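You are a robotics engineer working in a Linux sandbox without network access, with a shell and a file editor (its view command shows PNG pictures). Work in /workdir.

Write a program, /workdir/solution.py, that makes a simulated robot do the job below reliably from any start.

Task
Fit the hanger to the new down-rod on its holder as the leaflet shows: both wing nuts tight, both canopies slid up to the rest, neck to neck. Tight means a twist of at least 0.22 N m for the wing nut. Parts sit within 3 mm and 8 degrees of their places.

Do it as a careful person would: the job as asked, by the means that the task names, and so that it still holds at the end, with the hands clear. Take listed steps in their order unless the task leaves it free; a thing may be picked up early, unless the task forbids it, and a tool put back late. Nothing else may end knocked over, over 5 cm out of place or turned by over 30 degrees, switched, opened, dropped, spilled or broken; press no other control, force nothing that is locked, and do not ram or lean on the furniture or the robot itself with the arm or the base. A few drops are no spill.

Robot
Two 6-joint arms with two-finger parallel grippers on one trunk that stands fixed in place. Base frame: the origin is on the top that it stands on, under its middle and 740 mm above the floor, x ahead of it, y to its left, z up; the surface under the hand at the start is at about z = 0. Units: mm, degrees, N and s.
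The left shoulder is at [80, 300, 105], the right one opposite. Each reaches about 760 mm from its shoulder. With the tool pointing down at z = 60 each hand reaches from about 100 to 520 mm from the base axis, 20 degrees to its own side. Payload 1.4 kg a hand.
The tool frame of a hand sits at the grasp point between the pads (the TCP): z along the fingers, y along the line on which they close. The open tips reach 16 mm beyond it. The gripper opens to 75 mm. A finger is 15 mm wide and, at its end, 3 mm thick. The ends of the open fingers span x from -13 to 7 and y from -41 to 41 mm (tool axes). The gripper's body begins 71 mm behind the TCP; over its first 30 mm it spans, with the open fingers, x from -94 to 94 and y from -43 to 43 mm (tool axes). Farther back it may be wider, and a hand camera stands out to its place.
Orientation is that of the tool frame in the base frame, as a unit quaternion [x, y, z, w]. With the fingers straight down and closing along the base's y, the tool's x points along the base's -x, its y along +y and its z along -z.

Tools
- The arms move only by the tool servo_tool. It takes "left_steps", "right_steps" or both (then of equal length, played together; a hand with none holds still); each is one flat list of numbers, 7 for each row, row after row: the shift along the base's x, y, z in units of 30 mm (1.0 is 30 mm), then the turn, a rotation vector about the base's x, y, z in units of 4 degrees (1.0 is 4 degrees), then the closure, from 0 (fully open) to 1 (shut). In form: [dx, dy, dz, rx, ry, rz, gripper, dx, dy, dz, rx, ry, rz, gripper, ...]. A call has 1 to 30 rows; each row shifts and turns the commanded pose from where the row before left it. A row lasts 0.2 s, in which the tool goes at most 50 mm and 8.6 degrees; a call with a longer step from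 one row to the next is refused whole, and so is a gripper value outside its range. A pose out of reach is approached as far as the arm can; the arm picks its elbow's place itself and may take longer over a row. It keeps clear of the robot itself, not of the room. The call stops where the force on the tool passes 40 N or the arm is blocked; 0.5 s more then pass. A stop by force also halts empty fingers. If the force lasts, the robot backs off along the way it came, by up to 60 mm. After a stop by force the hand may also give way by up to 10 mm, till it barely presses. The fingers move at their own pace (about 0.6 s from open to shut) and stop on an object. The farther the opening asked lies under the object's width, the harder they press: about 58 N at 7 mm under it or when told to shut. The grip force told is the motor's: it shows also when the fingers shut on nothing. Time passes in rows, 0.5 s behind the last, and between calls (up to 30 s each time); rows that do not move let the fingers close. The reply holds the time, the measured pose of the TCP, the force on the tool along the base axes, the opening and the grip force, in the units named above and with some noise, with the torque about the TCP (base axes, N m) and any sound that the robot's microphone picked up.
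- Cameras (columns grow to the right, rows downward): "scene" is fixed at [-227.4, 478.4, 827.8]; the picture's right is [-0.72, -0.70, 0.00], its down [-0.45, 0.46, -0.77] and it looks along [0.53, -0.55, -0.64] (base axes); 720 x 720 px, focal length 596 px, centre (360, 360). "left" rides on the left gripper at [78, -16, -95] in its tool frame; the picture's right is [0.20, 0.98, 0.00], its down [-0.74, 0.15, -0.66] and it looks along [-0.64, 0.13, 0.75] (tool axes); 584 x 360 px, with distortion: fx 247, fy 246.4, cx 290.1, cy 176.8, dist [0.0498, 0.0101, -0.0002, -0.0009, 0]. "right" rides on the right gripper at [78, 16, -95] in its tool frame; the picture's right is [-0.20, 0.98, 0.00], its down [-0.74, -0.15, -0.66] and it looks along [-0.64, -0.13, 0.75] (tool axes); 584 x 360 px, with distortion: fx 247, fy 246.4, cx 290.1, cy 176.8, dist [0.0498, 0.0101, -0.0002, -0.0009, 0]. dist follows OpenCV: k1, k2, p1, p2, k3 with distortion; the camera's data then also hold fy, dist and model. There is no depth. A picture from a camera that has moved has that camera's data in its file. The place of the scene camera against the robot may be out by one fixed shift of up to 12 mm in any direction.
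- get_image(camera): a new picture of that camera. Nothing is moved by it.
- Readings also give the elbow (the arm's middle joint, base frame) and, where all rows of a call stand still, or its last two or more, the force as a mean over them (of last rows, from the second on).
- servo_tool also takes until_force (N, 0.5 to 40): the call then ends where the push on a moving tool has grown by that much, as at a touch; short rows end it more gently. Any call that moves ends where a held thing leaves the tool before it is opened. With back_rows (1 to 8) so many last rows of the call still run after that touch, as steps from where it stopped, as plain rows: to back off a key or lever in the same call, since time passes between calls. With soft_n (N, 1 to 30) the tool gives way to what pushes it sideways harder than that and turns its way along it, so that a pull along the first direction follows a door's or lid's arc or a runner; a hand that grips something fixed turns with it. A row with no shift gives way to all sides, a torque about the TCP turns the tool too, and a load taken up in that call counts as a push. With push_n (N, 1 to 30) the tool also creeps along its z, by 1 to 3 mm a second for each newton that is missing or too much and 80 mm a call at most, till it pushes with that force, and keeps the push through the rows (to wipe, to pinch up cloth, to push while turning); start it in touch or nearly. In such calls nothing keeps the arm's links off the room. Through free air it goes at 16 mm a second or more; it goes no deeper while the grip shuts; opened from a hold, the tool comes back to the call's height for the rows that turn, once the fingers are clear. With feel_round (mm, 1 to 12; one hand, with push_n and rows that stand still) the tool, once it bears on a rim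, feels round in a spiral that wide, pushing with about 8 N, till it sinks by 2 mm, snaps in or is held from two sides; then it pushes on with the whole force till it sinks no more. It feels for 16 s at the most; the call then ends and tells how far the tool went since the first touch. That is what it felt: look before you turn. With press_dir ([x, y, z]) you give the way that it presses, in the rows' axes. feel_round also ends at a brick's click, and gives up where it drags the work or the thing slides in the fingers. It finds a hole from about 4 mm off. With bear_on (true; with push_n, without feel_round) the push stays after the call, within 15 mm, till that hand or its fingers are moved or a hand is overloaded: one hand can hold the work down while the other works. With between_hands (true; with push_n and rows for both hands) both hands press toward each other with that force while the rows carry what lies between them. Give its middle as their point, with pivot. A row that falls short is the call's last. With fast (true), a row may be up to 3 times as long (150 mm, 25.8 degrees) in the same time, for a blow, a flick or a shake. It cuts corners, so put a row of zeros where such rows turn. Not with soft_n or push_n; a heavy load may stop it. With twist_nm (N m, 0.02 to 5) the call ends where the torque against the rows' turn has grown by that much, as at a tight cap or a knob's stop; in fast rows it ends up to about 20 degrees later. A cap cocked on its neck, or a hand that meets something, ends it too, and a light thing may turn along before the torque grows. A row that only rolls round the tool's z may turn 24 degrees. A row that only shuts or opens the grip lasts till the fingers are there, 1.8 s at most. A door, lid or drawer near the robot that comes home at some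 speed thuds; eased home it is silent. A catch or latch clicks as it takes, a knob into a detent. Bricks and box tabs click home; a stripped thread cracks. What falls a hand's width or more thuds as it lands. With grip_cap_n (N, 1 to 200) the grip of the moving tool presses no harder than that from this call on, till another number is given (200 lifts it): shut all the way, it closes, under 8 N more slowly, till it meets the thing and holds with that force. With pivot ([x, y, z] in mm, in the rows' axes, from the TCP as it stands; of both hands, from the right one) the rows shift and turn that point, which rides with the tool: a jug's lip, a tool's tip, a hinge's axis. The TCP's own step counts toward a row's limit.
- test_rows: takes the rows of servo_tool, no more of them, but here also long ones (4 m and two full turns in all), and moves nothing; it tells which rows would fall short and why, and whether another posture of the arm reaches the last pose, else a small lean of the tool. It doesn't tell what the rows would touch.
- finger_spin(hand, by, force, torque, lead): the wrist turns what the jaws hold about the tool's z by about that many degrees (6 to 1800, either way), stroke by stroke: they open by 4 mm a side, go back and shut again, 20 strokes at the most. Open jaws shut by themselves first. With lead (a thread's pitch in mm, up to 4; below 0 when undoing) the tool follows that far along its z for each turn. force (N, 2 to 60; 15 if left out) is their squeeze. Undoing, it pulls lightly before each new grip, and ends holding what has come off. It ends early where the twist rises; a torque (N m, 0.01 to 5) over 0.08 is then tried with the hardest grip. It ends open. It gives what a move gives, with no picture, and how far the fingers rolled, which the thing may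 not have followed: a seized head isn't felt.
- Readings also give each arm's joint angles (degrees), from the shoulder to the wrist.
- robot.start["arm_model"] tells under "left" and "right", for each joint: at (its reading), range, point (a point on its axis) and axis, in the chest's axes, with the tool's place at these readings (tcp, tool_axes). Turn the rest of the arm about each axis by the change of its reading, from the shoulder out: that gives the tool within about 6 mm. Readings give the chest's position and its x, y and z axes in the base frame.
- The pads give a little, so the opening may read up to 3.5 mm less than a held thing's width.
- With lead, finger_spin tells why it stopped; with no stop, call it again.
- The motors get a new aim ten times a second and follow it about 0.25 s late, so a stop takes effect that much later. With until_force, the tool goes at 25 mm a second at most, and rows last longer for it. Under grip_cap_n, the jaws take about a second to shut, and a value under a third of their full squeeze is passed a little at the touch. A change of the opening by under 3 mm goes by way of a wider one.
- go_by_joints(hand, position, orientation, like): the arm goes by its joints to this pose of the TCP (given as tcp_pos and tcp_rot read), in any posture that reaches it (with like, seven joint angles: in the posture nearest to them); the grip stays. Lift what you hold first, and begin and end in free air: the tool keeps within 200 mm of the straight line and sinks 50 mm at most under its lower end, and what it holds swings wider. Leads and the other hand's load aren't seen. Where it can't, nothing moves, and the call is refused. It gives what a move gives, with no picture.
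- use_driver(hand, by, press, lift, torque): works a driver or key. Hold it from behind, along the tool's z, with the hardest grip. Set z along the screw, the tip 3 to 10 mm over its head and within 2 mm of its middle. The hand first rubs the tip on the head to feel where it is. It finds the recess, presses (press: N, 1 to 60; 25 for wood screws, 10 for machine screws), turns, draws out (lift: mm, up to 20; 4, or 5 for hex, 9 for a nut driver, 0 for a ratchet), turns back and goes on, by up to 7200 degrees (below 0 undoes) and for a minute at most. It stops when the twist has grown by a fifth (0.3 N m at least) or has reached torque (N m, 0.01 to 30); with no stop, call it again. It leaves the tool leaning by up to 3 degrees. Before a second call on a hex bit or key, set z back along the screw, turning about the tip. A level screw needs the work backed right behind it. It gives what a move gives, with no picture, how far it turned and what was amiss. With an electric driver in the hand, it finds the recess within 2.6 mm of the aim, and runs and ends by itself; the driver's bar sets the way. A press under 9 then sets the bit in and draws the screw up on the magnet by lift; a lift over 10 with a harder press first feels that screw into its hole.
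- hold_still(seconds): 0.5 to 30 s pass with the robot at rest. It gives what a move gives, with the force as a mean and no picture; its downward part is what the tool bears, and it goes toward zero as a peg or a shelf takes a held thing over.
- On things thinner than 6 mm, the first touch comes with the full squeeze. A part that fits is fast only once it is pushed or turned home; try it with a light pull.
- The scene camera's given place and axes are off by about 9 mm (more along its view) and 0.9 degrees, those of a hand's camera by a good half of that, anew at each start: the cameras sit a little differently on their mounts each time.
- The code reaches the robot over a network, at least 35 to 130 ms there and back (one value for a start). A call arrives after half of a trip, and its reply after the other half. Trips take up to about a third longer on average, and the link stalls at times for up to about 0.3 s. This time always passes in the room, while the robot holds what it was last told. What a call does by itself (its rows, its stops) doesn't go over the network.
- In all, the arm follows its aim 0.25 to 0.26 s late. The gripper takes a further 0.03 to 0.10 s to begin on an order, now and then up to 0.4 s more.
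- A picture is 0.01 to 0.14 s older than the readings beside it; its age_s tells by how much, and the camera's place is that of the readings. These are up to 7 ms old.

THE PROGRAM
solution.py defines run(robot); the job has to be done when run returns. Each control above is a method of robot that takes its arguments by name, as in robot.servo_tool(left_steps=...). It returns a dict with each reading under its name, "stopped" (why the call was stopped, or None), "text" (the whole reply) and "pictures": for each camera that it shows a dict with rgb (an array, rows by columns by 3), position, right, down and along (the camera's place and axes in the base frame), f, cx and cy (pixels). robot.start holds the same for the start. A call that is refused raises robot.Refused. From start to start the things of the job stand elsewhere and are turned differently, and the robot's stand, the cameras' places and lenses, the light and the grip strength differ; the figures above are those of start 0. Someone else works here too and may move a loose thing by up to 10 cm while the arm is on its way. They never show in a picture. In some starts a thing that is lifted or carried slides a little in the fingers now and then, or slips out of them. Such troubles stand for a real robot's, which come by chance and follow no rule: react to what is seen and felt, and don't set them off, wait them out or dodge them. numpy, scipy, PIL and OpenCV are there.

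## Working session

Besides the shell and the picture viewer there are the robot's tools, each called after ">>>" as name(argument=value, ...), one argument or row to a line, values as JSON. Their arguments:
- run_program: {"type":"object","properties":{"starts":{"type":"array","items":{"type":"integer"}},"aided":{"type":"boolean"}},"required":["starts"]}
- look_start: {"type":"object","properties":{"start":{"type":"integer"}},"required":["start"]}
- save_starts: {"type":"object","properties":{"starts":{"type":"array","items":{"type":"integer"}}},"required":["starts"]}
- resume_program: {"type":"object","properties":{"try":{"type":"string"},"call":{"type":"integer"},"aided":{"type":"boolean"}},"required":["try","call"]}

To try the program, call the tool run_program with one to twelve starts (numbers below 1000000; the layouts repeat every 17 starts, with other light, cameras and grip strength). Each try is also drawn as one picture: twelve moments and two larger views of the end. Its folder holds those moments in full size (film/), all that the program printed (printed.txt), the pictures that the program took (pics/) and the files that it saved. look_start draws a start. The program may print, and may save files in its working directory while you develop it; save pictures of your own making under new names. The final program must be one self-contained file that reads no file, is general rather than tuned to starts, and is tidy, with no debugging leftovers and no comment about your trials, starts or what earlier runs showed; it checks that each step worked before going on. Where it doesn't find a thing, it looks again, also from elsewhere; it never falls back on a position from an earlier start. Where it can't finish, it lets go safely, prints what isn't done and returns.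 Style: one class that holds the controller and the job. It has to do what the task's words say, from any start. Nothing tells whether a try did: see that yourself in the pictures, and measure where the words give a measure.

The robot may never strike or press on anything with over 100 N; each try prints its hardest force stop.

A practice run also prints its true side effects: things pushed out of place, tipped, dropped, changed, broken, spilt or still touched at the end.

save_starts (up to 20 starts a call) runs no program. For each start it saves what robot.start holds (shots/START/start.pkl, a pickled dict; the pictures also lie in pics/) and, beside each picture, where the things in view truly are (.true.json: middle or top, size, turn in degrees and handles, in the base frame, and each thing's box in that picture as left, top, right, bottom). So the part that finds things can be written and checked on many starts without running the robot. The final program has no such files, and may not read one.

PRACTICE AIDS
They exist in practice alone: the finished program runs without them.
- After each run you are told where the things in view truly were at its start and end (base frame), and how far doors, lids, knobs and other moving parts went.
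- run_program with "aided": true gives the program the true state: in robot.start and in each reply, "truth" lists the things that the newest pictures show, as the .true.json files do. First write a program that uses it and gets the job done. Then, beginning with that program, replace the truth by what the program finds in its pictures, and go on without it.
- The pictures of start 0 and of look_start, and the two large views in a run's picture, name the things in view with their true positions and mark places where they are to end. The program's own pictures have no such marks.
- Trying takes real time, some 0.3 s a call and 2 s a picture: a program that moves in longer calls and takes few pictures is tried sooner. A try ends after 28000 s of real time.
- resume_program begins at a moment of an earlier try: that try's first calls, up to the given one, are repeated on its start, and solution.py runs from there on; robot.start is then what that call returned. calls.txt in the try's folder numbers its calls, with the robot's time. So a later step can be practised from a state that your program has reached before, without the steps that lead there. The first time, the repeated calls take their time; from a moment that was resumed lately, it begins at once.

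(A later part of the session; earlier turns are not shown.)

```bash
cd /workdir; cat src/a_geometry.py; cat src/b_models.py
```

```text
import os

os.environ.setdefault("OPENBLAS_NUM_THREADS", "1")

from contextlib import suppress
from itertools import islice
from types import SimpleNamespace as Record

import cv2
import numpy as np
from scipy.spatial import cKDTree
from scipy.spatial.transform import Rotation

cv2.setNumThreads(1)

# --------------------------------------------------------------------------
# Poses: 4 x 4 matrices, in millimetres and degrees
# --------------------------------------------------------------------------

X, Y, Z = np.eye(3)


def unit(v):
    v = np.asarray(v, float)
    return v / (np.linalg.norm(v, axis=-1, keepdims=True) + 1e-12)


def turn(axis, degrees=1.0):
    """Rotation matrix for the rotation vector axis * degrees."""
    return cv2.Rodrigues(np.radians(np.asarray(axis, float) * degrees))[0]


def turn_of(matrix):
    """Rotation vector in degrees."""
    return np.degrees(Rotation.from_matrix(matrix[..., :3, :3]).as_rotvec())


def turn_onto(a, b):
    """The least rotation that takes direction a to direction b."""
    axis = np.cross(a, b)
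    sine = np.linalg.norm(axis)
    if sine < 1e-9:
        return np.eye(3) if np.dot(a, b) > 0 else turn(unit(np.cross(a, [0.3, 0.5, 0.8])), 180)
    return turn(axis / sine, np.degrees(np.arctan2(sine, np.dot(a, b))))


def angle_between(a, b):
    return np.degrees(np.arccos(np.clip(unit(a) @ unit(b), -1, 1)))


def wrap(angle, period=360.0):
    return (angle + period / 2) % period - period / 2


def heading(v):
    return np.degrees(np.arctan2(v[1], v[0]))


def pose(position=(0, 0, 0), rotation=None):
    result = np.eye(4)
    result[:3, 3] = position
    if rotation is not None:
        result[:3, :3] = rotation
    return result


def inverse(frame):
    return pose(-frame[:3, 3] @ frame[:3, :3], frame[:3, :3].T)


def apply(frame, points):
    return np.asarray(points, float) @ frame[:3, :3].T + frame[:3, 3]


def shifted(frame, shift):
    return pose(frame[:3, 3] + shift, frame[:3, :3])


def turned(frame, rotation, about=None):
    about = frame[:3, 3] if about is None else about
    return pose(about + rotation @ (frame[:3, 3] - about), rotation @ frame[:3, :3])


def nudged(frame, step):
    """Shift by step[:3] and turn about the frame's origin by step[3:], both in the outer axes."""
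    return pose(frame[:3, 3] + step[:3], turn(step[3:]) @ frame[:3, :3])


def difference(target, frame):
    """The step with which nudged takes frame to target."""
    return np.r_[target[:3, 3] - frame[:3, 3], turn_of(target[:3, :3] @ frame[:3, :3].T)]


# --------------------------------------------------------------------------
# The arms: base, shoulder, elbow, wrist pitch, wrist yaw and roll
# --------------------------------------------------------------------------

HANDS = ("left", "right")
ROOTS = {"left": pose((60, 300, 105)), "right": pose((60, -300, 105))}
JOINT_AXES = np.array([Z, Y, Y, Y, X, Z])
JOINT_SPINS = np.cross(np.eye(3), JOINT_AXES[:, None])
JOINT_STEPS = np.array([[0, 0, 0], [20, 0, 0], [0, 0, 264], [-60, 0, 245], [0, 0, 73.6], [0, 0, 0]], float)
WRIST_TO_TOOL = np.array([44.0, 0.0, 166.7])
JOINT_LOW = np.array([-148.0, -88.0, 30.0, -88.0, -88.0, -118.0])
JOINT_HIGH = np.array([148.0, 118.0, 175.0, 88.0, 88.0, 118.0])
LINK_MASSES = ((1, 1.4, (0, 0, 130)), (2, 1.0, (-55, 0, 125)), (3, 0.45, (-20, 0, 60)),
               (4, 0.4, (0, 0, 35)), (5, 0.7, (10, 0, 80)))
DOWN = np.diag([-1.0, 1.0, -1.0])


def link_frames(root, joints):
    """For postures (..., 6): the frames (..., 7, 4, 4) of the six links and, last, of the tool."""
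    angles = np.radians(joints)[..., None, None]
    links = np.tile(np.eye(4), np.shape(joints) + (1, 1))
    links[..., :3, :3] += np.sin(angles) * JOINT_SPINS + (1 - np.cos(angles)) * (JOINT_SPINS @ JOINT_SPINS)
    links[..., :3, 3] = JOINT_STEPS
    frames = [root]
    for joint in range(6):
        frames.append(frames[-1] @ links[..., joint, :, :])
    return np.stack(frames[1:] + [frames[-1] @ pose(WRIST_TO_TOOL)], -3)


def tool_at(root, joints):
    return link_frames(root, joints)[..., -1, :, :]


def joints_for(root, tool):
    """Joint angles for tool poses (..., 4, 4); out of reach, the elbow's angle falls below its range."""
    tool = inverse(root) @ tool
    axes = tool[..., :3, :3]
    wrist = tool[..., :3, 3] - axes @ WRIST_TO_TOOL
    base = np.arctan2(wrist[..., 1], wrist[..., 0])
    cos, sin = np.cos(base)[..., None], np.sin(base)[..., None]
    ahead = cos * axes[..., 0, :] + sin * axes[..., 1, :]
    aside = cos * axes[..., 1, :] - sin * axes[..., 0, :]
    pitch = np.arctan2(ahead[..., 2], axes[..., 2, 2]) % (2 * np.pi)
    yaw = -np.arcsin(np.clip(aside[..., 2], -1, 1))
    roll = np.arctan2(aside[..., 0], aside[..., 1])
    link = JOINT_STEPS[4, 2]
    reach = np.hypot(wrist[..., 0], wrist[..., 1]) - JOINT_STEPS[1, 0] - link * np.sin(pitch)
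    height = wrist[..., 2] - link * np.cos(pitch)
    upper, fore = JOINT_STEPS[2, 2], np.linalg.norm(JOINT_STEPS[3])
    cosine = (reach ** 2 + height ** 2 - upper ** 2 - fore ** 2) / (2 * upper * fore)
    bend = np.arccos(np.clip(cosine, -1, 1))
    shoulder = np.arctan2(reach, height) - np.arctan2(fore * np.sin(bend), upper + fore * np.cos(bend))
    elbow = bend + np.arctan2(-JOINT_STEPS[3, 0], JOINT_STEPS[3, 2])
    return np.degrees(np.stack([base, shoulder, elbow, pitch - shoulder - elbow, yaw, roll], -1))


def joint_margin(joints):
    return np.minimum(joints - JOINT_LOW, JOINT_HIGH - joints).min(-1)


def gravity_torques(joints, masses=LINK_MASSES):
    frames = link_frames(np.eye(4), joints)
    axes = np.einsum("...ijk,ik->...ij", frames[..., :6, :3, :3], JOINT_AXES)
    torques = np.zeros(np.shape(joints))
    for link, mass, middle in masses:
        levers = (frames[..., link, :3, :] @ np.r_[middle, 1])[..., None, :] - frames[..., :6, :3, 3]
        torques[..., :link + 1] += mass * 9.81e-3 * np.cross(levers, axes)[..., :link + 1, 2]
    return torques


# --------------------------------------------------------------------------
# Meshes of convex quadrilaterals
# --------------------------------------------------------------------------

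MAT, WOOD, STEEL, BRASS, RUBBER, BROWN, HAND, OTHER = range(8)


def loft(rings, material):
    """The surface through closed rings that run anticlockwise, from the bottom outwards and up."""
    rings = np.asarray(rings, float)
    ahead = np.roll(rings, -1, 1)
    quads = np.stack([rings[:-1], ahead[:-1], ahead[1:], rings[1:]], 2)
    normals = unit(np.cross(quads[..., 2, :] - quads[..., 0, :], quads[..., 3, :] - quads[..., 1, :]))
    ends = np.concatenate([np.stack([rings[1:-1], ahead[1:-1]], 2), np.stack([rings[:-1], rings[1:]], 2)])
    sides = np.concatenate([np.stack([normals[:-1], normals[1:]], 2),
                            np.stack([np.roll(normals, 1, 1), normals], 2)])
    ends, sides = ends.reshape(-1, 2, 3), sides.reshape(-1, 2, 3)
    bent = (sides[:, 0] * sides[:, 1]).sum(1) < 0.9999
    quads, normals = quads.reshape(-1, 4, 3), normals.reshape(-1, 3)
    return Record(quads=quads, normals=normals, materials=np.full(len(quads), material),
                  edges=ends[bent], sides=sides[bent])


def joined(*meshes):
    return Record(**{name: np.concatenate([vars(mesh)[name] for mesh in meshes]) for name in vars(meshes[0])})


def placed(mesh, frame):
    axes = frame[:3, :3].T
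    return Record(quads=apply(frame, mesh.quads), normals=mesh.normals @ axes, materials=mesh.materials,
                  edges=apply(frame, mesh.edges), sides=mesh.sides @ axes)


def ring(outline, z):
    return np.c_[outline, np.full(len(outline), z)]


def circle(radius, count, start=0.0):
    angles = np.radians(start + np.arange(count) * 360.0 / count)
    return radius * np.c_[np.cos(angles), np.sin(angles)]


def lathe(profile, material, count=24, start=0.0):
    """The body of revolution about z of a profile of (radius, z) pairs."""
    return loft([ring(circle(radius, count, start), z) for radius, z in profile], material)


def tube(outer, inner, low, high, material, count=24):
    profile = [(inner, low), (outer, low), (outer, high), (inner, high), (inner, low), (outer, low)]
    return lathe(profile, material, count)


def prism(bottom, top, material):
    """The convex body between two quadrilaterals."""
    bottom, top = np.asarray(bottom, float), np.asarray(top, float)
    mesh = loft([bottom * 0 + bottom.mean(0), bottom, top, top * 0 + top.mean(0)], material)
    keep = [0, 4, 5, 6, 7, 8]
    mesh.quads, mesh.normals, mesh.materials = mesh.quads[keep], mesh.normals[keep], mesh.materials[keep]
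    mesh.quads[0], mesh.quads[-1] = bottom[::-1], top
    return mesh


def box(x0, x1, y0, y1, z0, z1, material=WOOD):
    outline = np.array([[x0, y0], [x1, y0], [x1, y1], [x0, y1]])
    return prism(ring(outline, z0), ring(outline, z1), material)


def surface_points(mesh, count):
    quads, chance = mesh.quads, np.random.default_rng(0)
    areas = np.linalg.norm(np.cross(quads[:, 2] - quads[:, 0], quads[:, 3] - quads[:, 1]), axis=1)
    quads = quads[chance.choice(len(quads), count, p=areas / areas.sum())]
    a, b = chance.uniform(size=(2, count, 1))
    return (1 - a) * ((1 - b) * quads[:, 0] + b * quads[:, 1]) + a * ((1 - b) * quads[:, 3] + b * quads[:, 2])
# --------------------------------------------------------------------------
# Solids (boxes and upright cylinders) for clearance checks
# --------------------------------------------------------------------------


def block(x0, x1, y0, y1, z0, z1, frame=np.eye(4), is_round=False):
    """One row: middle, axes, half sizes and whether it is round about its z."""
    low, high = np.array([x0, y0, z0], float), np.array([x1, y1, z1], float)
    return np.r_[apply(frame, (low + high) / 2), frame[:3, :3].T.ravel(), np.abs(high - low) / 2, is_round][None]


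def drum(radius, low, high, frame=np.eye(4)):
    return block(-radius, radius, -radius, radius, low, high, frame, True)


def moved(solids, frame):
    axes = solids[:, 3:12].reshape(-1, 3, 3) @ frame[:3, :3].T
    return np.c_[apply(frame, solids[:, :3]), axes.reshape(-1, 9), solids[:, 12:]]


def distances(solids, points):
    """Signed distances (solids, points)."""
    axes = solids[:, 3:12].reshape(-1, 3, 3).astype(np.float32)
    local = np.abs(axes @ points.T.astype(np.float32) - axes @ solids[:, :3, None].astype(np.float32))
    is_round = solids[:, 15] > 0
    local[is_round, 0] = np.hypot(local[is_round, 0], local[is_round, 1])
    local[is_round, 1] = -1e3
    local -= solids[:, 12:15, None].astype(np.float32)
    return np.sqrt((np.maximum(local, 0) ** 2).sum(1)) + np.minimum(local.max(1), 0)


def screened(solids, eyes, points):
    """Whether any solid, taken as a box, stands between each eye and each point: (eyes, points)."""
    hidden = np.zeros((len(eyes), len(points)), bool)
    for solid in solids.astype(np.float32):
        start, end = (((places - solid[:3]) @ solid[3:12].reshape(3, 3).T).astype(np.float32) for places in (eyes, points))
        pace = 1 / (end - start[:, None] + 1e-4)
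        first, second = ((side * solid[12:15] - start[:, None]) * pace for side in (-1, 1))
        enter, leave = np.minimum(first, second).max(2), np.maximum(first, second).min(2)
        hidden |= (enter < leave) & (enter < 1) & (leave > 0)
    return hidden


def beads(start, end, radius, count):
    return np.c_[np.linspace(start, end, count), np.full(count, radius)]


# --------------------------------------------------------------------------
# The gripper, in the tool's frame
# --------------------------------------------------------------------------

TIP = 16.0
OPEN = 75.0
# Sections of a finger: z, front x, back x, inner and outer face from the jaw's plane.
FINGER = np.array([[-56, 6.2, -86.0, 4.3, 24.0], [-44, 5.8, -63.0, 3.2, 20.9], [-32, 5.8, -47.9, 1.9, 15.9],
                   [-20, 5.7, -36.5, 1.1, 10.8], [-8, 5.4, -25.2, 0.0, 6.8], [4, 5.55, -15.9, 0.0, 4.7],
                   [12, 5.4, -9.1, 0.0, 3.4], [TIP, 5.1, -4.6, 0.0, 2.8]])
BODY_BALLS = np.concatenate([
    beads([-84, -36, -78], [-4, -36, -78], 16, 4), beads([-84, 36, -78], [-4, 36, -78], 16, 4),
    beads([-84, 0, -78], [-4, 0, -78], 16, 4), beads([-44, 0, -105], [-44, 0, -175], 36, 3),
    [[-80, 0, -105, 22]], beads([0, 0, -135], [55, 0, -115], 15, 3)])
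LINK_BALLS = ((1, beads([0, 0, 170], [0, 0, 264], 48, 3)), (2, beads([-60, 0, 40], [-60, 0, 245], 42, 5)),
              (3, beads([-40, 0, 10], [0, 0, 74], 42, 3)))


def finger_mesh(width):
    fingers = []
    for side in (-1, 1):
        rings = []
        for z, front, back, inner, outer in FINGER:
            low, high = sorted((side * (width / 2 + inner), side * (width / 2 + outer)))
            rings.append(ring([[back, low], [front, low], [front, high], [back, high]], z))
        fingers.append(loft(rings + [rings[-1] * 0 + rings[-1].mean(0)], HAND))
    return joined(*fingers)


def gripper_mask(view, tool, width):
    """Where the gripper covers its own camera's picture."""
    mask = np.zeros(view.rgb.shape[:2], np.uint8)
    roots = [box(-60, 8, *sorted((side * width / 2, side * (width / 2 + 27))), -68, -47) for side in (-1, 1)]
    for quad in project(view, apply(tool, joined(finger_mesh(width), *roots).quads)):
        cv2.fillConvexPoly(mask, np.round(quad.clip(-2000, 2000) * 8).astype(np.int32), 1, shift=3)
    mask[int(project(view, apply(tool, [[-5, -40, -60], [-5, 40, -60]]))[:, 1].min()) - 12:] = 1
    return cv2.dilate(mask, cv2.getStructuringElement(cv2.MORPH_ELLIPSE, (5, 5)))


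def finger_balls():
    """Balls (x, y from the jaw's plane, z, radius) over one finger."""
    balls = []
    for z in (TIP, 13, 10, 6, 2, -3, -9, -16, -24, -33, -44, -56, -64):
        front, back, inner, outer = (np.interp(z, FINGER[:, 0], column) for column in FINGER.T[1:])
        count = int((front - back) / (4 + (TIP - z) / 5)) + 2
        balls += [beads([back, y, z], [front, y, z], max(0, -z - 3) / 16, count) for y in (inner, outer)]
    return np.concatenate(balls)


FINGER_BALLS = finger_balls()


def gripper_balls(hand, width):
    finger = FINGER_BALLS + [0, width / 2, 0, 0]
    camera = [[85, -18 if hand == "left" else 18, -103, 20]]
    return np.concatenate([finger, finger * [1, -1, 1, 1], BODY_BALLS, camera])


# --------------------------------------------------------------------------
# The bench, in a frame on the table under the holder's outer pocket
# --------------------------------------------------------------------------

PITCH = 64.0
HOLDER_TOP = 40.0
POCKET_DEPTH = 5.5
REST_END = -221.0


def plate_with_hole(x, y0, y1, low, high, hole, floor, material):
    """A block of half width x with an upright hole down to the floor; the hole's outline starts towards +x."""
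    middle, count = hole.mean(0), len(hole)
    corners = np.array([[x, middle[1]], [x, y1], [-x, y1], [-x, middle[1]], [-x, y0], [x, y0], [x, middle[1]]])
    marks = np.round(np.array([0, 0.14, 0.36, 0.5, 0.64, 0.86, 1]) * count)
    rim = np.stack([np.interp(np.arange(count), marks, column) for column in corners.T], 1)
< truncated lines 358-363 >
...mesh and the solids of the holder, the tray, the racks and the peg board."""
    boxes = [(-26, 26, -207, -92, 0, 8), (-26, 26, REST_END, -207, 0, 43), (-174.8, 70, 86.1, 236.1, 0, 8),
             (-143, -127, -214, 46, 0, 3), (-168.3, -152.5, -505, -315, 0, 3), (65, 78, -632, -448, 0, 77.5)]
    meshes = [plate_with_hole(26, low, high, 0, HOLDER_TOP, circle(9, 6) + [0, y], HOLDER_TOP - 0.1, WOOD)
              for y, low, high in ((0, -32, 26), (-PITCH, -92, -32))]
    meshes[0].materials[-6:] = OTHER
    solids = [block(-26, 26, -92, 26, 0, HOLDER_TOP)]
    for side in (-1, 1):
        boxes += [(*sorted((side * 10.5, side * 20)), REST_END, -207, 43, 54),
                  (-166.8, -133, 157.1 + side * 38, 165.1 + side * 38, 8, 16),
                  (-179.3, -141.5, -418 + side * 95.4, -402 + side * 95.4, 0, 8)]
        boxes += [(x, x + 7.6, -418 + side * 95.4, -402 + side * 95.4, 8, 16) for x in (-179.3, -149.1)]
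        boxes += [(-151, -119, -88 + side * y, -80 + side * y, 0, 12) for y in (48, 92)]
        cup, peg = pose((39.5, 161.1 + side * 38, 0)), pose((65, -540 + side * 54, 52), turn(Y, -81))
        meshes += [placed(tube(12, 8.8, 8, 11.5, WOOD, 16), cup),
                   placed(lathe([(8.5, 0), (8.5, 56), (0, 56)], WOOD, 16), peg)]
        solids += [drum(12, 0, 11.5, cup), drum(9, 0, 57, peg)]
    solids += [block(*sizes) for sizes in boxes]
    return joined(*meshes, *[box(*sizes) for sizes in boxes]), np.concatenate(solids)


BENCH_MESH, WOODEN_SOLIDS = bench_models()
# The leaflet on its stand, the wall with its window, and the test board with its lamp, motor and leads.
ROOM_SOLIDS = np.concatenate([
    block(-4, 25, -215, 215, 0, 305, pose((66, -157, 76), turn(Y, 21))), block(120, 275, -340, 26, 76, 200),
    block(55, 275, -380, 66, 58, 80), block(66, 275, -365, -325, 0, 60), block(66, 275, 11, 51, 0, 60),
    block(270, 400, -1200, 1200, 0, 900), block(198, 275, -1200, 330, 142, 182), block(240, 275, -1200, 330, 180, 900),
    block(5, 242, 379, 1200, 0, 13), drum(25, 0, 114, pose((31, 404, 0))), drum(101, 0, 74, pose((152, 478, 0))),
    block(60, 175, 455, 600, 0, 175), block(5, 80, 430, 1200, 0, 90), block(60, 275, 590, 1200, 0, 400),
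    block(-255, -35, 320, 1200, 0, 14)])
BENCH_SOLIDS = np.r_[WOODEN_SOLIDS, ROOM_SOLIDS]
ROBOT_SOLIDS = np.concatenate([drum(55, 0, 60), block(-120, 35, -35, 35, 0, 1000)]
                              + [drum(60, 0, 150, pose((60, y, 0))) for y in (-300, 300)]
                              + [block(20, 100, y - 102, y + 102, 0, 5) for y in (-300, 300)])


# --------------------------------------------------------------------------
# The parts, each in a frame at its middle with z along its bore or shank
# --------------------------------------------------------------------------


def bolt_mesh():
    return joined(lathe([(0, -21), (7.45, -21), (7.45, -16.1), (0, -16.1)], STEEL, 6),
                  lathe([(3.85, -16.1), (3.85, 20.1), (3.1, 20.9), (0, 20.9)], STEEL, 14))


def strap_mesh():
    halves = [plate_with_hole(12.9, *sorted((0, side * 47)), -1.3, 1.3, circle(4.55, 16) + [0, side * PITCH / 2],
                              -1.3, STEEL) for side in (-1, 1)]
    return placed(joined(*halves), pose(rotation=turn(Z, 90)))


def reel_mesh():
    return lathe([(6.9, -8.6), (20.1, -8.6), (20.1, -7.6), (15.6, -2), (15.6, 2), (20.1, 7.6), (20.1, 8.6),
                  (6.9, 8.6), (6.9, -8.6), (20.1, -8.6)], RUBBER, 28)


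def nut_mesh():
    edge = np.array([[7.3, -7.8], [18.4, 0.1], [19.3, 5.7], [17.2, 8.8], [12.1, 8.2], [5.9, -0.7]])
    middle = edge * 0 + edge.mean(0)
    wing = loft([ring(middle, -1.8), ring(edge, -1.8), ring(edge, 1.8), ring(middle, 1.8)], BRASS)
    return joined(tube(7.55, 4.3, -8.7, -0.4, BRASS, 18),
                  *[placed(wing, pose(rotation=turn(Z, angle) @ turn(X, 90))) for angle in (0, 180)])


def rod_mesh():
    radius, meshes = 9.35, []
    for x in (-ROD_HOLE, ROD_HOLE):
        flat = circle(4.25, 14)
        rim = np.c_[flat + [x, 0], np.sqrt(radius ** 2 - flat[:, 1] ** 2) + 0.05]
        hole = loft([rim, rim * 0 + [x, 0, radius + 0.3]], OTHER)
        hole.edges = np.stack([rim, np.roll(rim, -1, 0)], 1)
        out, inward = unit(hole.edges.mean(1) * [0, 1, 1]), unit([x, 0, radius] - hole.edges.mean(1))
        hole.sides = np.stack([unit(out + 0.35 * inward), unit(out - 0.35 * inward)], 1)
        meshes += [hole, placed(hole, pose(rotation=turn(X, 180)))]
    return joined(placed(tube(radius, 8.4, -150.2, 150.2, BROWN), pose(rotation=turn(Y, 90))), *meshes)


DOME = [(13.7, -8.4), (27.6, -2), (35.2, 6.1), (39.35, 17.2), (40, 21)]
CANOPY_PROFILE = np.array([(10.4, -26), (13.7, -26), *DOME, (40, 25.5), (38.35, 25.5),
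                           *[(radius - 1.6, z + 1) for radius, z in DOME[:0:-1]], (10.4, -6.9), (10.4, -26), (13.7, -26)])
TILTS = np.arange(-37.5, 60.1, 7.5)


def pad_point(tilt, depth):
    """The point of the pad that lies depth above the finger's lowest point, with the camera tilted down by tilt."""
    aside, _, down = turn(Y, -tilt)
    corners = np.array([[FINGER[-1, 1], 0, TIP], [FINGER[-1, 2], 0, TIP]])
    low, high = corners[np.argsort(-corners @ down)]
    share = min(0.5, 0.45 * depth / max((low - high) @ down, 1e-6))
    return ((low + share * (high - low)) @ aside) * aside + (low @ down - depth) * down


def pinching(point, closing, down, tilt, depth):
    """The tool pose that comes along down, tilted about the closing direction, and reaches depth past the point."""
    return pose(point, np.c_[np.cross(closing, down), closing, down] @ turn(Y, -tilt)) @ pose(-pad_point(tilt, depth))


def canopy_mesh():
    band = lathe([(38.8, 20), (40.15, 20), (40.15, 23.05), (38.8, 23.05)], BRASS, 36)
    return joined(lathe(CANOPY_PROFILE, BROWN, 36), band)


def canopy_holds():
    """Tool poses in the canopy's frame that pinch its rim or its neck and keep clear of the rest, with their widths."""
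    wall = cKDTree(np.concatenate([np.linspace(a, b, 12) for a, b in zip(CANOPY_PROFILE, CANOPY_PROFILE[1:])]))
    holds = []
    for side in (-1, 1):
        for tilt in TILTS:
            rim = pinching((39.2, -side * np.interp(tilt, (0, 60), (-2, 5)), 20), side * X, -Z, tilt, 4.5)
            neck = pinching((0, 0, -21), side * Y, -X, tilt, 7)
            for tool, width, opening, least in ((rim, 3.0, 15, 2.5), (neck, 27.0, 30.5, 1.6)):
                balls = gripper_balls("left", opening)
                x, y, z = apply(tool, balls[:, :3]).T
                if (wall.query(np.c_[np.hypot(x, y), z])[0] - balls[:, 3]).min() > least:
                    holds += [(pose(rotation=turn(Z, angle)) @ tool, width) for angle in range(0, 360, 15)]
    return holds


def pinches_round(heights, width, depths, count=24):
    """Pinches (point, closing direction, width, depth of the fingertips under the point) across a round part."""
    return [[0, 0, z, *direction, 0, width, depth] for z in heights for direction in circle(1, count) for depth in depths]


def kind_of(name, mass, mesh, solids, balls, pinches, turns, flips, rests, spare=(), holds=(), slack=9, force=200,
            contrast=1.0):
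    """turns and flips give the part's symmetry; rests are its tilts about x and y when it lies on a flat top.

    Spare pinches serve only to fetch it out of an awkward place.
    """
    rotations = [turn(Z, angle) @ turn(X, flip) for angle in np.arange(turns) * 360 / turns for flip in (0, 180)[:1 + flips]]
    corners = np.unique(mesh.quads.reshape(-1, 3).round(2), axis=0)
    rests = [turn([*tilt, 0]) for tilt in rests]
    return Record(name=name, mass=mass, mesh=mesh, solids=np.concatenate(solids), balls=np.array(balls, float),
                  corners=corners, surface=surface_points(mesh, 3000), pinches=np.reshape(pinches, (-1, 8)), all_pinches=np.array([*pinches, *spare], float),
                  holds=list(holds), slack=slack, force=force, contrast=contrast, turns=turns, flips=flips,
                  radius=np.linalg.norm(corners, axis=1).max(),
                  symmetries=np.array([pose(rotation=rotation) for rotation in rotations]),
                  rests=[pose((0, 0, -(corners @ rest[2]).min()), rest) for rest in rests])


def thing_of(kind, frame, spread):
    """A part as it is known to lie, with what has been done to it."""
    return Record(kind=kind, frame=frame, spread=spread, moves=0, replans=0, pushes=0, hanging=False, plan=None)


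def unspun(kind, frame, like):
    """The frame of a round part, turned about its bore to be as near as can be to the other frame."""
    if kind.turns <= 6:
        return frame
    return pose(frame[:3, 3], turn_onto(like[:3, 2], frame[:3, 2]) @ like[:3, :3])


def nearest_rest(kind, frame):
    """How a part that is let go at this frame is likely to come to lie on the mat."""
    rests = np.concatenate([rest @ kind.symmetries for rest in kind.rests])
    rest = rests[(rests[:, 2, :3] @ frame[2, :3]).argmax()]
    return pose((*frame[:2, 3], rest[2, 3]), turn_onto(frame[:3, :3] @ rest[2, :3], Z) @ frame[:3, :3])


ROD_HOLE = 135.2
ALONG_X = pose(rotation=turn(Y, 90))
BOLT = kind_of("bolt", 0.015, bolt_mesh(), [drum(7.5, -21, -16), drum(4, -16, 21)], beads(-14 * Z, 14 * Z, 8, 3),
               pinches_round((2, 10), 7.8, (3.5, 9)), 6, False, [(0, 0), (94.2, 0)],
               spare=pinches_round((-8, 17), 7.8, (3.5,)))
STRAP = kind_of("strap", 0.03, strap_mesh(), [block(-47, 47, -13, 13, -1.5, 1.5)],
                np.r_[beads([-45, -11, 0], [45, -11, 0], 3, 9), beads([-45, 11, 0], [45, 11, 0], 3, 9)],
                [[x, 0, 0, 0, side, 0, 26, 1.4] for x in (-14, -7, 0, 7, 14) for side in (-1, 1)], 2, True, [(0, 0)],
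                spare=[[x, 0, 0, 0, side, 0, 26, 1.4] for x in (-35, -28, -21, 21, 28, 35) for side in (-1, 1)])
BUSH = kind_of("bush", 0.01, tube(6.4, 4.45, -9.1, 9.1, BRASS, 18), [drum(6.5, -9.3, 9.3)], beads(-4 * Z, 4 * Z, 8, 2),
               pinches_round((0,), 13, (2, 5)), 24, True, [(0, 0), (90, 0)],
               spare=pinches_round((-5, 5), 13, (2,)) + 6 * [[0, 0, 0, 0, 0, side, 18.4, 2] for side in (-1, 1)])
ROD = kind_of("rod", 0.08, rod_mesh(), [drum(9.5, -150, 150, ALONG_X)], beads(-145 * X, 145 * X, 10.5, 22),
              [[x, 0, 0, 0, *direction, 19, 6] for x in (-75, -55, -35, 35, 55, 75) for direction in circle(1, 24)],
              2, True, [(0, 0)], spare=[[0, 0, 0, 0, *direction, 19, 6] for direction in circle(1, 24)])
REEL = kind_of("reel", 0.015, reel_mesh(), [drum(20, -9, 9)], np.c_[ring(circle(12, 8), 0), np.full(8, 11)],
               pinches_round((0,), 40, (8,)), 24, True, [(0, 0), (90, 0)], contrast=0.55,
               spare=pinches_round((-5, 5), 40, (3,))
               + [[*place, 0, 0, 0, side, 17.2, 3] for place in circle(13, 8) for side in (-1, 1)])
WASHER = kind_of("washer", 0.005, tube(11.95, 4.45, -0.8, 0.8, STEEL), [drum(12, -1, 1)],
                 np.c_[ring(circle(10, 8), 0), np.full(8, 2.5)], pinches_round((0,), 24, (0.9,)), 24, True, [(0, 0)],
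                 force=12)
NUT = kind_of("wing nut", 0.01, nut_mesh(), [drum(7.5, -9, -0.5), block(-19.5, 19.5, -2, 2, -4, 9)],
              [[0, 0, -3, 8], [-13, 0, 3, 7], [13, 0, 3, 7]],
              [[0, 0, -4.5, 0, side, 0, 15, 3] for side in (-1, 1)]
              + [[0, 0, -4.5, side, 0, 0, 38.6, 3] for side in (-1, 1)], 2, False, [(0, 0), (123, 0), (90, 0)],
              spare=[[x, 0, 3.5, 0, side, 0, 3.6, 3] for x in (-14, 14) for side in (-1, 1)]
              + [[0, 0, 4, side, 0, 0, 38.6, 3] for side in (-1, 1)])
CANOPY = kind_of("canopy", 0.05, canopy_mesh(),
                 [drum(13.7, -26, -8), drum(24, -8, -3.5), drum(32, -3.5, 3), drum(40, 3, 26)],
                 np.r_[np.c_[ring(circle(25, 10), 12), np.full(10, 17)], [[0, 0, -14, 17]]],
                 [], 24, False, [(0, 0), (56.7, 0), (180, 0)], holds=canopy_holds(), slack=12,
                 spare=pinches_round((-22, -17), 27, (3,))
                 + [[*39.2 * out, 23.5, *side * out, 0, 3, 3] for out in circle(1, 36) for side in (-1, 1)])
KINDS = (CANOPY, ROD, STRAP, REEL, WASHER, BOLT, NUT, BUSH)


# --------------------------------------------------------------------------
# The leaflet's steps
# --------------------------------------------------------------------------

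LEAD = 1.25
BOLT_TOP = 76.5
ROD_HEIGHT = 52.5
ROD_END = -PITCH - ROD_HOLE - 150.2
NUT_HEIGHT = 76.0


def target_of(frames, entry=0.0, marks=((0, 0, 0),), bolts=(), way=-Z, approach=18.0, sweep=0, care=1.0,
              any_way_round=True):
    """Where a part goes: it meets its place entry before home, going along way; marks are the mouths of its bores."""
    return Record(frames=frames, entry=entry, marks=np.array(marks, float), bolts=bolts, way=way, approach=approach,
                  sweep=sweep, care=care, any_way_round=any_way_round)


def on_mat(frames, any_way_round=True):
    return target_of(frames, care=0, any_way_round=any_way_round)


def in_pocket(bolt):
    floor = HOLDER_TOP - POCKET_DEPTH
    return target_of([pose((0, -PITCH * bolt, floor + 21))], POCKET_DEPTH, [(0, -PITCH * bolt, floor)])


def over_bolts(bolts, bottom, height, aside=0.0):
    marks = np.array([(0, -PITCH * bolt, bottom) for bolt in bolts])
    return target_of([pose(marks.mean(0) + (0, aside, height / 2), turn(Z, 90))], BOLT_TOP - bottom, marks, bolts)


def on_thread(bolt, sweep):
    frames = [pose((0, -PITCH * bolt, NUT_HEIGHT), turn(Z, yaw)) for yaw in range(0, 180, 15)]
    bottom = NUT_HEIGHT - 8.7
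    return target_of(frames, BOLT_TOP - bottom, [(0, -PITCH * bolt, bottom)], (bolt,), sweep=sweep, care=0.3)


def on_rod(rim_first, home=True):
    """A canopy's place on the rod: home, or only so far on that it hangs safely."""
    middle = (REST_END - 25.6 - 52 * (not rim_first)) if home else ROD_END + (38 if rim_first else 8)
    mouth = middle + (-6.9 if rim_first else 26)
    frame = pose((0, middle, ROD_HEIGHT), turn(X, -90 if rim_first else 90))
    return target_of([frame], mouth - ROD_END, [(0, mouth, ROD_HEIGHT)], way=Y, approach=45 if rim_first else 18, care=0.5)


STEPS = [Record(name=name, kind=kind, targets=targets) for name, kind, targets in (
    ("the outer bolt", BOLT, [in_pocket(0)]),
    ("the inner bolt", BOLT, [in_pocket(1)]),
    ("the lower strap", STRAP, [over_bolts((0, 1), HOLDER_TOP, 3)]),
    ("the bush", BUSH, [over_bolts((0,), 43, 18.6)]),
    ("the rod", ROD, [over_bolts((1,), 43, 19, -ROD_HOLE)]),
    ("the reel", REEL, [over_bolts((0,), 43, 18)]),
    ("the upper strap", STRAP, [over_bolts((0, 1), 62, 3)]),
    ("the outer washer", WASHER, [over_bolts((0,), 65.3, 2)]),
    ("the inner washer", WASHER, [over_bolts((1,), 65.3, 2)]),
    ("the inner wing nut", NUT, [on_thread(1, sweep) for sweep in (150, 120, 105)]),
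    ("the outer wing nut", NUT, [on_thread(0, sweep) for sweep in (150, 120, 105)]),
    ("the first canopy", CANOPY, [on_rod(True), on_rod(True, home=False)]),
    ("the second canopy", CANOPY, [on_rod(False), on_rod(False, home=False)]))]
```

```bash
cd /workdir; cat src/c_vision.py | head -360
```

```text
# --------------------------------------------------------------------------
# Pictures and the edges of meshes in them
# --------------------------------------------------------------------------


def lens_of(picture):
    return Record(focal=np.array([picture["f"], picture.get("fy", picture["f"])], float),
                  centre=np.array([picture["cx"], picture["cy"]], float),
                  warp=np.array(picture.get("dist", np.zeros(5)), float), size=picture["rgb"].shape[1::-1])


def camera_of(picture):
    axes = np.array([picture["right"], picture["down"], picture["along"]], float).T
    return pose(picture["position"], Rotation.from_matrix(axes).as_matrix())


def sharpened(rgb, blur):
    """The picture of a camera that blurs by so many pixels, made about as crisp as a good one's."""
    gain = float(np.clip(3.5 * (blur - 0.45), 0, 2))
    return cv2.addWeighted(rgb, 1 + gain, cv2.GaussianBlur(rgb, (0, 0), 1.2), -gain, 0)


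def to_pixels(lens, local):
    """Pixels of points given in the camera's frame."""
    flat = local[..., :2] / np.maximum(local[..., 2:], 1.0)
    k1, k2, p1, p2, k3 = lens.warp
    x, y = flat[..., 0], flat[..., 1]
    square = np.minimum(x * x + y * y, 4.0)
    scale = 1 + square * (k1 + square * (k2 + square * k3))
    warped = np.stack([x * scale + 2 * p1 * x * y + p2 * (square + 2 * x * x),
                       y * scale + 2 * p2 * x * y + p1 * (square + 2 * y * y)], -1)
    return warped * lens.focal + lens.centre - 0.5


def project(view, points):
    return to_pixels(view.lens, (np.asarray(points, float) - view.camera[:3, 3]) @ view.camera[:3, :3])


def rays_of(lens, pixels):
    """Directions (x, y, 1) in the camera's frame."""
    matrix = np.array([[lens.focal[0], 0, lens.centre[0] - 0.5], [0, lens.focal[1], lens.centre[1] - 0.5], Z])
    pixels = np.asarray(pixels, float)
    flat = cv2.undistortPointsIter(pixels.reshape(-1, 1, 2), matrix, lens.warp, None, None, (1, 12, 0))
    return np.c_[flat.reshape(-1, 2), np.ones(len(flat))].reshape(pixels.shape[:-1] + (3,))


def in_frame(lens, pixels, border=3):
    return ((pixels >= border) & (pixels < np.array(lens.size) - 1 - border)).all(-1)


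def sample(image, pixels, method=cv2.INTER_LINEAR):
    """The image's values at pixels (rows, columns, 2)."""
    pixels = pixels.astype(np.float32)
    return cv2.remap(image, pixels[..., 0], pixels[..., 1], method, borderMode=cv2.BORDER_REPLICATE)


def cast(scene, rays):
    """For rays (x, y, 1) from the origin of the scene's frame: the depth of the first face and its index."""
    facing = np.einsum("ij,ij->i", scene.normals, scene.quads[:, 0])
    flat = scene.quads[..., :2] / np.maximum(scene.quads[..., 2:], 1e-3)
    low, high = rays[:, :2].min(0), rays[:, :2].max(0)
    faces = np.flatnonzero((facing < 0) & (scene.quads[..., 2].max(1) > 0)
                           & (flat.max(1) >= low).all(1) & (flat.min(1) <= high).all(1))
    depth, first = np.full(len(rays), np.inf), np.full(len(rays), -1)
    if len(faces):
        quads, directions = scene.quads[faces], rays.astype(np.float32)
        walls = unit(np.cross(np.roll(quads, -1, 1), quads)).astype(np.float32)
        inside = directions @ walls[:, 0].T >= -1e-6
        for corner in range(1, 4):
            inside &= directions @ walls[:, corner].T >= -1e-6
        ray, face = np.nonzero(inside)
        face = faces[face]
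        along = facing[face] / np.minimum(np.einsum("ij,ij->i", scene.normals[face], rays[ray]), -1e-9)
        order = np.argsort(-along)
        depth[ray[order]], first[ray[order]] = along[order], face[order]
    return depth, first


def outline(view, mesh, frame, around=None, spacing=3.0, border=3):
    """Visible points on the mesh's edges, each with its normal in the picture and what lies on either side."""
    to_camera = inverse(view.camera)
    body = placed(mesh, to_camera @ frame)
    front = np.einsum("ijk,ik->ij", body.sides, body.edges[:, 0]) < 0
    crease = np.einsum("ij,ij->i", body.sides[:, 0], body.sides[:, 1]) < 0.82
    edges = np.flatnonzero(((front[:, 0] != front[:, 1]) | (crease & front.all(1)))
                           & (body.edges[..., 2].min(1) > 15))
    ends = to_pixels(view.lens, body.edges[edges])
    counts = np.minimum(np.linalg.norm(ends[:, 1] - ends[:, 0], axis=1), 600) / spacing
    counts = np.diff(np.floor(np.r_[0, np.cumsum(counts)] + 0.5)).astype(int)
    edge = np.repeat(edges, counts)
    share = (np.arange(len(edge)) - np.repeat(np.cumsum(counts) - counts, counts) + 0.5) / np.repeat(counts, counts)
    step = body.edges[edge, 1] - body.edges[edge, 0]
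    local = body.edges[edge, 0] + share[:, None] * step
    pixels = to_pixels(view.lens, local)
    keep = np.flatnonzero(in_frame(view.lens, pixels, border))
    if view.hidden is not None and len(keep) and border > 0:
        keep = keep[sample(view.hidden, pixels[None, keep], cv2.INTER_NEAREST)[0] == 0]
    if not len(keep):
        return None
    edge, share, step, local, pixels = edge[keep], share[keep], step[keep], local[keep], pixels[keep]
    tangent = unit(to_pixels(view.lens, local + 0.05 * unit(step)) - pixels)
    normals = np.c_[tangent[:, 1], -tangent[:, 0]]
    scene = body if around is None else joined(body, placed(around, to_camera))
    rays = local / local[:, 2:]
    aside = np.c_[normals / view.lens.focal, np.zeros(len(rays))]
    depth, face = (a.reshape(3, -1) for a in cast(scene, np.concatenate([rays, rays - aside, rays + aside])))
    materials = np.r_[scene.materials, MAT][face[1:]]
    facing = np.r_[scene.normals, [to_camera[:3, 2]]][face[1:]]
    with np.errstate(invalid="ignore"):
        jump = ~(np.abs(depth[1] - depth[2]) < 5)
    folded = (facing[0] * facing[1]).sum(1) < 0.85
    seen = (depth[0] > local[:, 2] - 0.6) & (face[1:].max(0) >= 0) & ((materials[0] != materials[1]) | folded | jump)
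    if not seen.any():
        return None
    points = mesh.edges[edge, 0] + share[:, None] * (mesh.edges[edge, 1] - mesh.edges[edge, 0])
    return Record(points=points[seen], pixels=pixels[seen], normals=normals[seen], materials=materials.T[seen],
                  edge=edge[seen], share=share[seen], weight=elbow_room(pixels[seen], normals[seen], spacing))


def elbow_room(pixels, normals, spacing):
    """A weight for each point of an outline: low where another edge runs too close beside it to be told apart."""
    a, b = cKDTree(pixels).query_pairs(2.5 + spacing / 2, output_type="ndarray").T
    apart = np.abs(((pixels[a] - pixels[b]) * normals[a]).sum(1))
    crowded = (np.abs((normals[a] * normals[b]).sum(1)) > 0.97) & (apart > 0.6) & (apart < 2.8)
    weight = np.ones(len(pixels))
    weight[np.r_[a[crowded], b[crowded]]] = 0.15
    return weight


def profiles(view, line, reach):
    """The colours across the outline in steps of half a pixel, and those steps."""
    steps = np.arange(-2 * reach - 4, 2 * reach + 4.5) / 2
    across = line.pixels[:, None] + steps[:, None] * line.normals[:, None]
    along = (line.normals @ [[0, 1], [-1, 0]])[:, None]
    colours = sum(sample(view.rgb, across + k * along, cv2.INTER_CUBIC).astype(np.float32) for k in (-0.8, 0, 0.8))
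    return cv2.GaussianBlur(colours / 3, (5, 1), 1.0), steps


REDNESS = np.array([0, 1, 0, 1, 0, 1, 0, 0])


def find_edges(view, line, reach):
    """For each point of the outline: how far along its normal the picture's edge lies, and how clear it is."""
    colours, steps = profiles(view, line, reach)
    slope = colours[:, 2:] - colours[:, :-2]
    red, green, blue = slope.transpose(2, 0, 1)
    strength = np.sqrt((red + green + blue) ** 2 / 9 + 2 * (red - green) ** 2 + (green - blue) ** 2)
    expected = REDNESS[line.materials[:, 1]] - REDNESS[line.materials[:, 0]]
    expected = expected * (line.materials.min(1) == MAT)
    warmth = (colours[..., 0] - colours[..., 1]) / (colours.mean(2) + 20)
    change = expected[:, None] * (warmth[:, 8:] - warmth[:, :-8])
    likely = np.where(expected[:, None] != 0, np.clip(change / 0.12, 0.02, 1), 1.0)
    before, middle, after = strength[:, 2:-4], strength[:, 3:-3], strength[:, 4:-2]
    clarity = middle / (colours.mean(2)[:, 4:-4] * 0.04 + 3)
    score = np.where((middle >= before) & (middle > after), clarity / (1 + clarity / 4), 0) * likely
    best = (score * np.exp(-0.5 * (steps[4:-4] / (0.7 * reach)) ** 2)).argmax(1)
    rows = np.arange(len(best))
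    a, b, c = before[rows, best], middle[rows, best], after[rows, best]
    offsets = steps[4:-4][best] + 0.25 * np.clip((c - a) / np.maximum(2 * b - a - c, 1e-6), -1, 1)
    return offsets, np.clip((score[rows, best] - 0.5) / 1.5, 0, 1)


def blurs_along(view, line):
    """How many pixels wide the clear edges under the outline are smeared."""
    steps = np.arange(-6, 6.1, 0.5)
    shades = sample(view.rgb, line.pixels[:, None] + steps[:, None] * line.normals[:, None], cv2.INTER_CUBIC).mean(2)
    rises = np.abs(shades[:, -3:].mean(1) - shades[:, :3].mean(1))
    slopes = np.abs(shades[:, 8:-6] - shades[:, 6:-8]).max(1)
    return (rises / np.maximum(slopes, 1) / 2.5)[rises > 25]


def rim_contrast(view, centre, radius):
    """How clearly the near side of a thin disc, seen aslant, shows as a dark or bright arc."""
    towards = heading(view.camera[:3, 3] - centre) + np.arange(-65, 66, 5)
    out = np.c_[np.cos(np.radians(towards)), np.sin(np.radians(towards)), 0 * towards]
    pixels = project(view, centre + lattice(*[np.arange(-1.5, 1.6, 0.5)] * 2, [0])[:, None] + radius * out)
    across = unit(np.gradient(pixels, axis=1) @ [[0, 1], [-1, 0]])
    shades = view.rgb.mean(2, dtype=np.float32)
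    before, on, after = (sample(shades, pixels + side * across) for side in (-3, 0, 3))
    standing_out = np.array([np.minimum(before, after) - on, on - np.maximum(before, after)])
    return np.percentile(standing_out / (np.median(on) + 30), 35, axis=2).max()


def edge_jacobian(view, line, points, pivot):
    """How the outline moves along its normals as its points shift (mm) and turn (degrees) about the pivot."""
    pixels = project(view, points)
    slope = np.stack([((project(view, points + 0.1 * axis) - pixels) * line.normals).sum(1) / 0.1
                      for axis in np.eye(3)], 1)
    return np.c_[slope, np.radians(np.cross(points - pivot, slope))]


def edge_field(view, blur):
    """The direction of the picture's edges as a doubled angle, of length 1 on a clear edge, spread by blur pixels."""
    if blur not in view.fields:
        if 0 not in view.fields:
            colours = cv2.GaussianBlur(view.rgb.astype(np.float32), (0, 0), 0.8)
            floor = (colours.mean(2) * 0.025 + 1.5) ** 2
            mixed = cv2.transform(colours, np.array([[1 / 3, 1 / 3, 1 / 3], [1.4, -1.4, 0], [0, 1, -1]]))
            dx, dy = (cv2.Sobel(mixed, -1, k, 1 - k, scale=1 / 8) for k in (1, 0))
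            xx, xy, yy = (dx * dx).sum(2), (dx * dy).sum(2), (dy * dy).sum(2)
            peak = cv2.dilate(xx + yy, np.ones((3, 3)))
            view.fields[0] = np.dstack([xx - yy, 2 * xy]) / (peak + floor)[..., None]
            if view.hidden is not None:
                view.fields[0][view.hidden > 0] = 0
        if blur:
            view.fields[blur] = cv2.GaussianBlur(view.fields[0], (0, 0), blur) * (1 + blur ** 2) ** 0.5
    return view.fields[blur]


def edge_scores(view, points, normals, blur):
    """How well edges run through the points (trials, count, 3) across these normals, for each point."""
    pixels = project(view, points)
    field = sample(edge_field(view, blur), pixels)
    doubled = np.stack([normals[..., 0] ** 2 - normals[..., 1] ** 2, 2 * normals[..., 0] * normals[..., 1]], -1)
    return np.minimum((field * doubled).sum(-1), 1) * in_frame(view.lens, pixels, 1)


def lattice(*axes):
    return np.stack(np.meshgrid(*axes, indexing="ij"), -1).reshape(-1, len(axes))


def subset(line, keep):
    return Record(**{name: values[keep] for name, values in vars(line).items()})


# --------------------------------------------------------------------------
# Fitting poses. A spread is a matrix (6, n) that takes n unit errors to a step of the pose.
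# --------------------------------------------------------------------------


def spread_of(*sizes):
    return np.diag(np.array(sizes, float))


def trial_scores(views, lines, frame, steps, blur):
    """The number of outline points that lie on edges, for each step away from the frame."""
    rotations = Rotation.from_rotvec(np.radians(steps[:, 3:])).as_matrix() @ frame[:3, :3]
    scores = np.zeros(len(steps))
    for view, line in zip(views, lines):
        if line is not None:
            points = line.points.astype(np.float32) @ rotations.transpose(0, 2, 1).astype(np.float32)
            scores += edge_scores(view, points + (frame[:3, 3] + steps[:, :3])[:, None], line.normals, blur).sum(1)
    return scores


def search(views, lines, frame, spread, blurs, count=1500, seed=0):
    """The errors within the spread with which the outlines match the edges best, by narrowing random trials."""
    chance = np.random.default_rng(seed)
    basis = np.linalg.svd(spread, full_matrices=False)[2]
    trials = chance.normal(0, 1.2, (2 * count, len(basis)))
    for stage, blur in enumerate(blurs):
        scores = trial_scores(views, lines, frame, trials @ basis @ spread.T, blur)
        scores *= 1 - 0.004 * (trials ** 2).sum(1)
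        best = trials[np.argsort(-scores)[:count // (25 * (stage + 1))]]
        pairs = best[chance.integers(len(best), size=(3, count))]
        trials = np.r_[best, pairs[0] + 0.25 * (pairs[1] - pairs[2])
                       + chance.normal(0, 0.12 / (stage + 1), pairs[0].shape)]
    return best[0] @ basis


def fit(views, mesh, frame, spread, reaches=(4, 2, 2), around=None, errors=None, spacing=3.0, keep=None, drift=0.0):
    """Bring the mesh's outline onto the edges in the views, near the frame within the spread.

    Each view's camera may stand off its given place by about drift.
    """
    own = spread.shape[1]
    errors = np.r_[np.zeros(own) if errors is None else errors, np.zeros(3 * len(views))]
    firmness, support, total = np.eye(len(errors)), 0.0, 0
    for reach in reaches:
        current, found = nudged(frame, spread @ errors[:own]), []
        for k, view in enumerate(views):
            drifts = drift * np.eye(3, len(errors), own + 3 * k)
            view = Record(**{**vars(view), "camera": shifted(view.camera, -drifts @ errors)})
            line = outline(view, mesh[k] if isinstance(mesh, list) else mesh, current, around, spacing)
            if line is not None and keep is not None:
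                line = subset(line, keep(line)) if keep(line).any() else None
            if line is not None:
                slopes = edge_jacobian(view, line, apply(current, line.points), current[:3, 3])
                slopes = slopes @ spread @ np.eye(own, len(errors)) + slopes[:, :3] @ drifts
                found.append((slopes, *find_edges(view, line, reach), line.weight))
        if not found:
            break
        slopes, offsets, clarity, room = (np.concatenate(column) for column in zip(*found))
        step = np.zeros(len(errors))
        for tolerance in np.maximum(reach * np.array([0.7, 0.5, 0.35, 0.25, 0.25]), 0.7):
            weights = room * clarity / (1 + ((offsets - slopes @ step) / tolerance) ** 2) ** 2 * spacing / 3
            firmness = np.eye(len(errors)) + (slopes.T * weights) @ slopes
            step = np.linalg.solve(firmness, slopes.T @ (weights * offsets) - errors)
        errors = errors + step
        support, total = (room * clarity * (np.abs(offsets - slopes @ step) < 0.9)).sum(), room.sum()
    errors, doubt = errors[:own], np.linalg.inv(firmness)[:own, :own]
    return Record(frame=nudged(frame, spread @ errors), errors=errors, doubt=doubt, support=support, total=total,
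                  share=support / max(total, 1), spread=spread @ np.linalg.cholesky(doubt))


def widened(spread, *more):
    """The spread of the sum of independent errors, with six columns at most."""
    axes, sizes, _ = np.linalg.svd(np.hstack([spread, *more]), full_matrices=False)
    return (axes * sizes)[:, sizes > 1e-3]


def root_of(doubt):
    """The spread that has this covariance."""
    return np.linalg.cholesky(doubt + 1e-6 * np.eye(6))


def seen_from(frame, spread):
    """A spread given in the frame's axes, in the outer axes."""
    return np.r_[frame[:3, :3] @ spread[:3], frame[:3, :3] @ spread[3:]]


def about_pinch(grip, spread):
    """A spread of shifts and of turns about the fingertips, for a part at this pose in the tool's frame."""
    return np.r_[spread[:3] + np.cross(np.radians(spread[3:].T), grip[:3, 3] - 11 * Z).T, spread[3:]]


def locate(views, kind, frame, spread, around, drift=0.0):
    """Fit a part in the views; where its pose is too loosely known for that, search first."""
    loose = np.linalg.norm(spread[:3], 2) + np.radians(np.linalg.norm(spread[3:], 2)) * min(kind.radius, 50) / 2
    loose *= views[0].lens.focal[0] / np.linalg.norm(frame[:3, 3] - views[0].camera[:3, 3])
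    errors = None
    if loose > 2.5:
        lines = [outline(view, kind.mesh, frame, around, spacing=2 + kind.radius / 20) for view in views]
        blurs = (4, 2, 1, 1) if loose > 12 else (2, 1, 1)
        errors = search(views, lines, frame, spread, blurs, int(np.clip(60 * loose, 300, 1200)))
    return fit(views, kind.mesh, frame, spread, (3, 2, 2), around, errors, 2 + kind.radius / 60, drift=drift)


def fit_bench(view, mesh, frame, spread, around):
    """Fit the bench in a hand's view; the more loosely its pose is known, the wider the search that goes before."""
    line, fits = outline(view, mesh, frame, spacing=8, border=-30), []
    loose = 0 if line is None else np.median(np.linalg.norm(
        edge_jacobian(view, line, apply(frame, line.points), frame[:3, 3]) @ spread, axis=1))
    for seed in range(4 if loose > 5 else 1):
        blurs, reaches = ((8, 6, 4, 3, 2), (8, 6, 4, 3, 2, 2)) if loose > 5 else ((3, 2, 1), (4, 2))
        errors = search([view], [line], frame, spread, blurs, int(min(250 * loose, 1500)), seed) if loose > 1.2 else None
        fits.append(fit([view], mesh, frame, spread, reaches, around, errors, spacing=4))
        fits[-1].loose = loose
        if fits[-1].share > 0.72:
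            break
    return max(fits, key=lambda found: found.support * found.share)


def find_bench(view):
    """Where the bench stands in the frame of this distant view's camera pose."""
    best = (-np.inf, None)
    for y in np.arange(-500, 501, 125):
        for yaw in (-8, -4, 0, 4, 8):
            frame = pose((450, y, 0), turn(Z, yaw))
            line = outline(view, BENCH_MESH, frame, spacing=6, border=-100)
            if line is not None:
                steps = lattice(np.arange(-100, 101, 6), np.arange(-63, 64, 6), *[[0]] * 4)
                scores = trial_scores([view], [line], frame, steps, 2)
                best = max(best, (scores.max(), shifted(frame, steps[scores.argmax(), :3])), key=lambda pair: pair[0])
    spread = spread_of(6, 6, 8, 0.6, 0.6, 1.2)
    errors = search([view], [outline(view, BENCH_MESH, best[1], spacing=5)], best[1], spread, (2, 1, 1), 600)
    return fit([view], BENCH_MESH, best[1], spread, (3, 2, 2), errors=errors)
```

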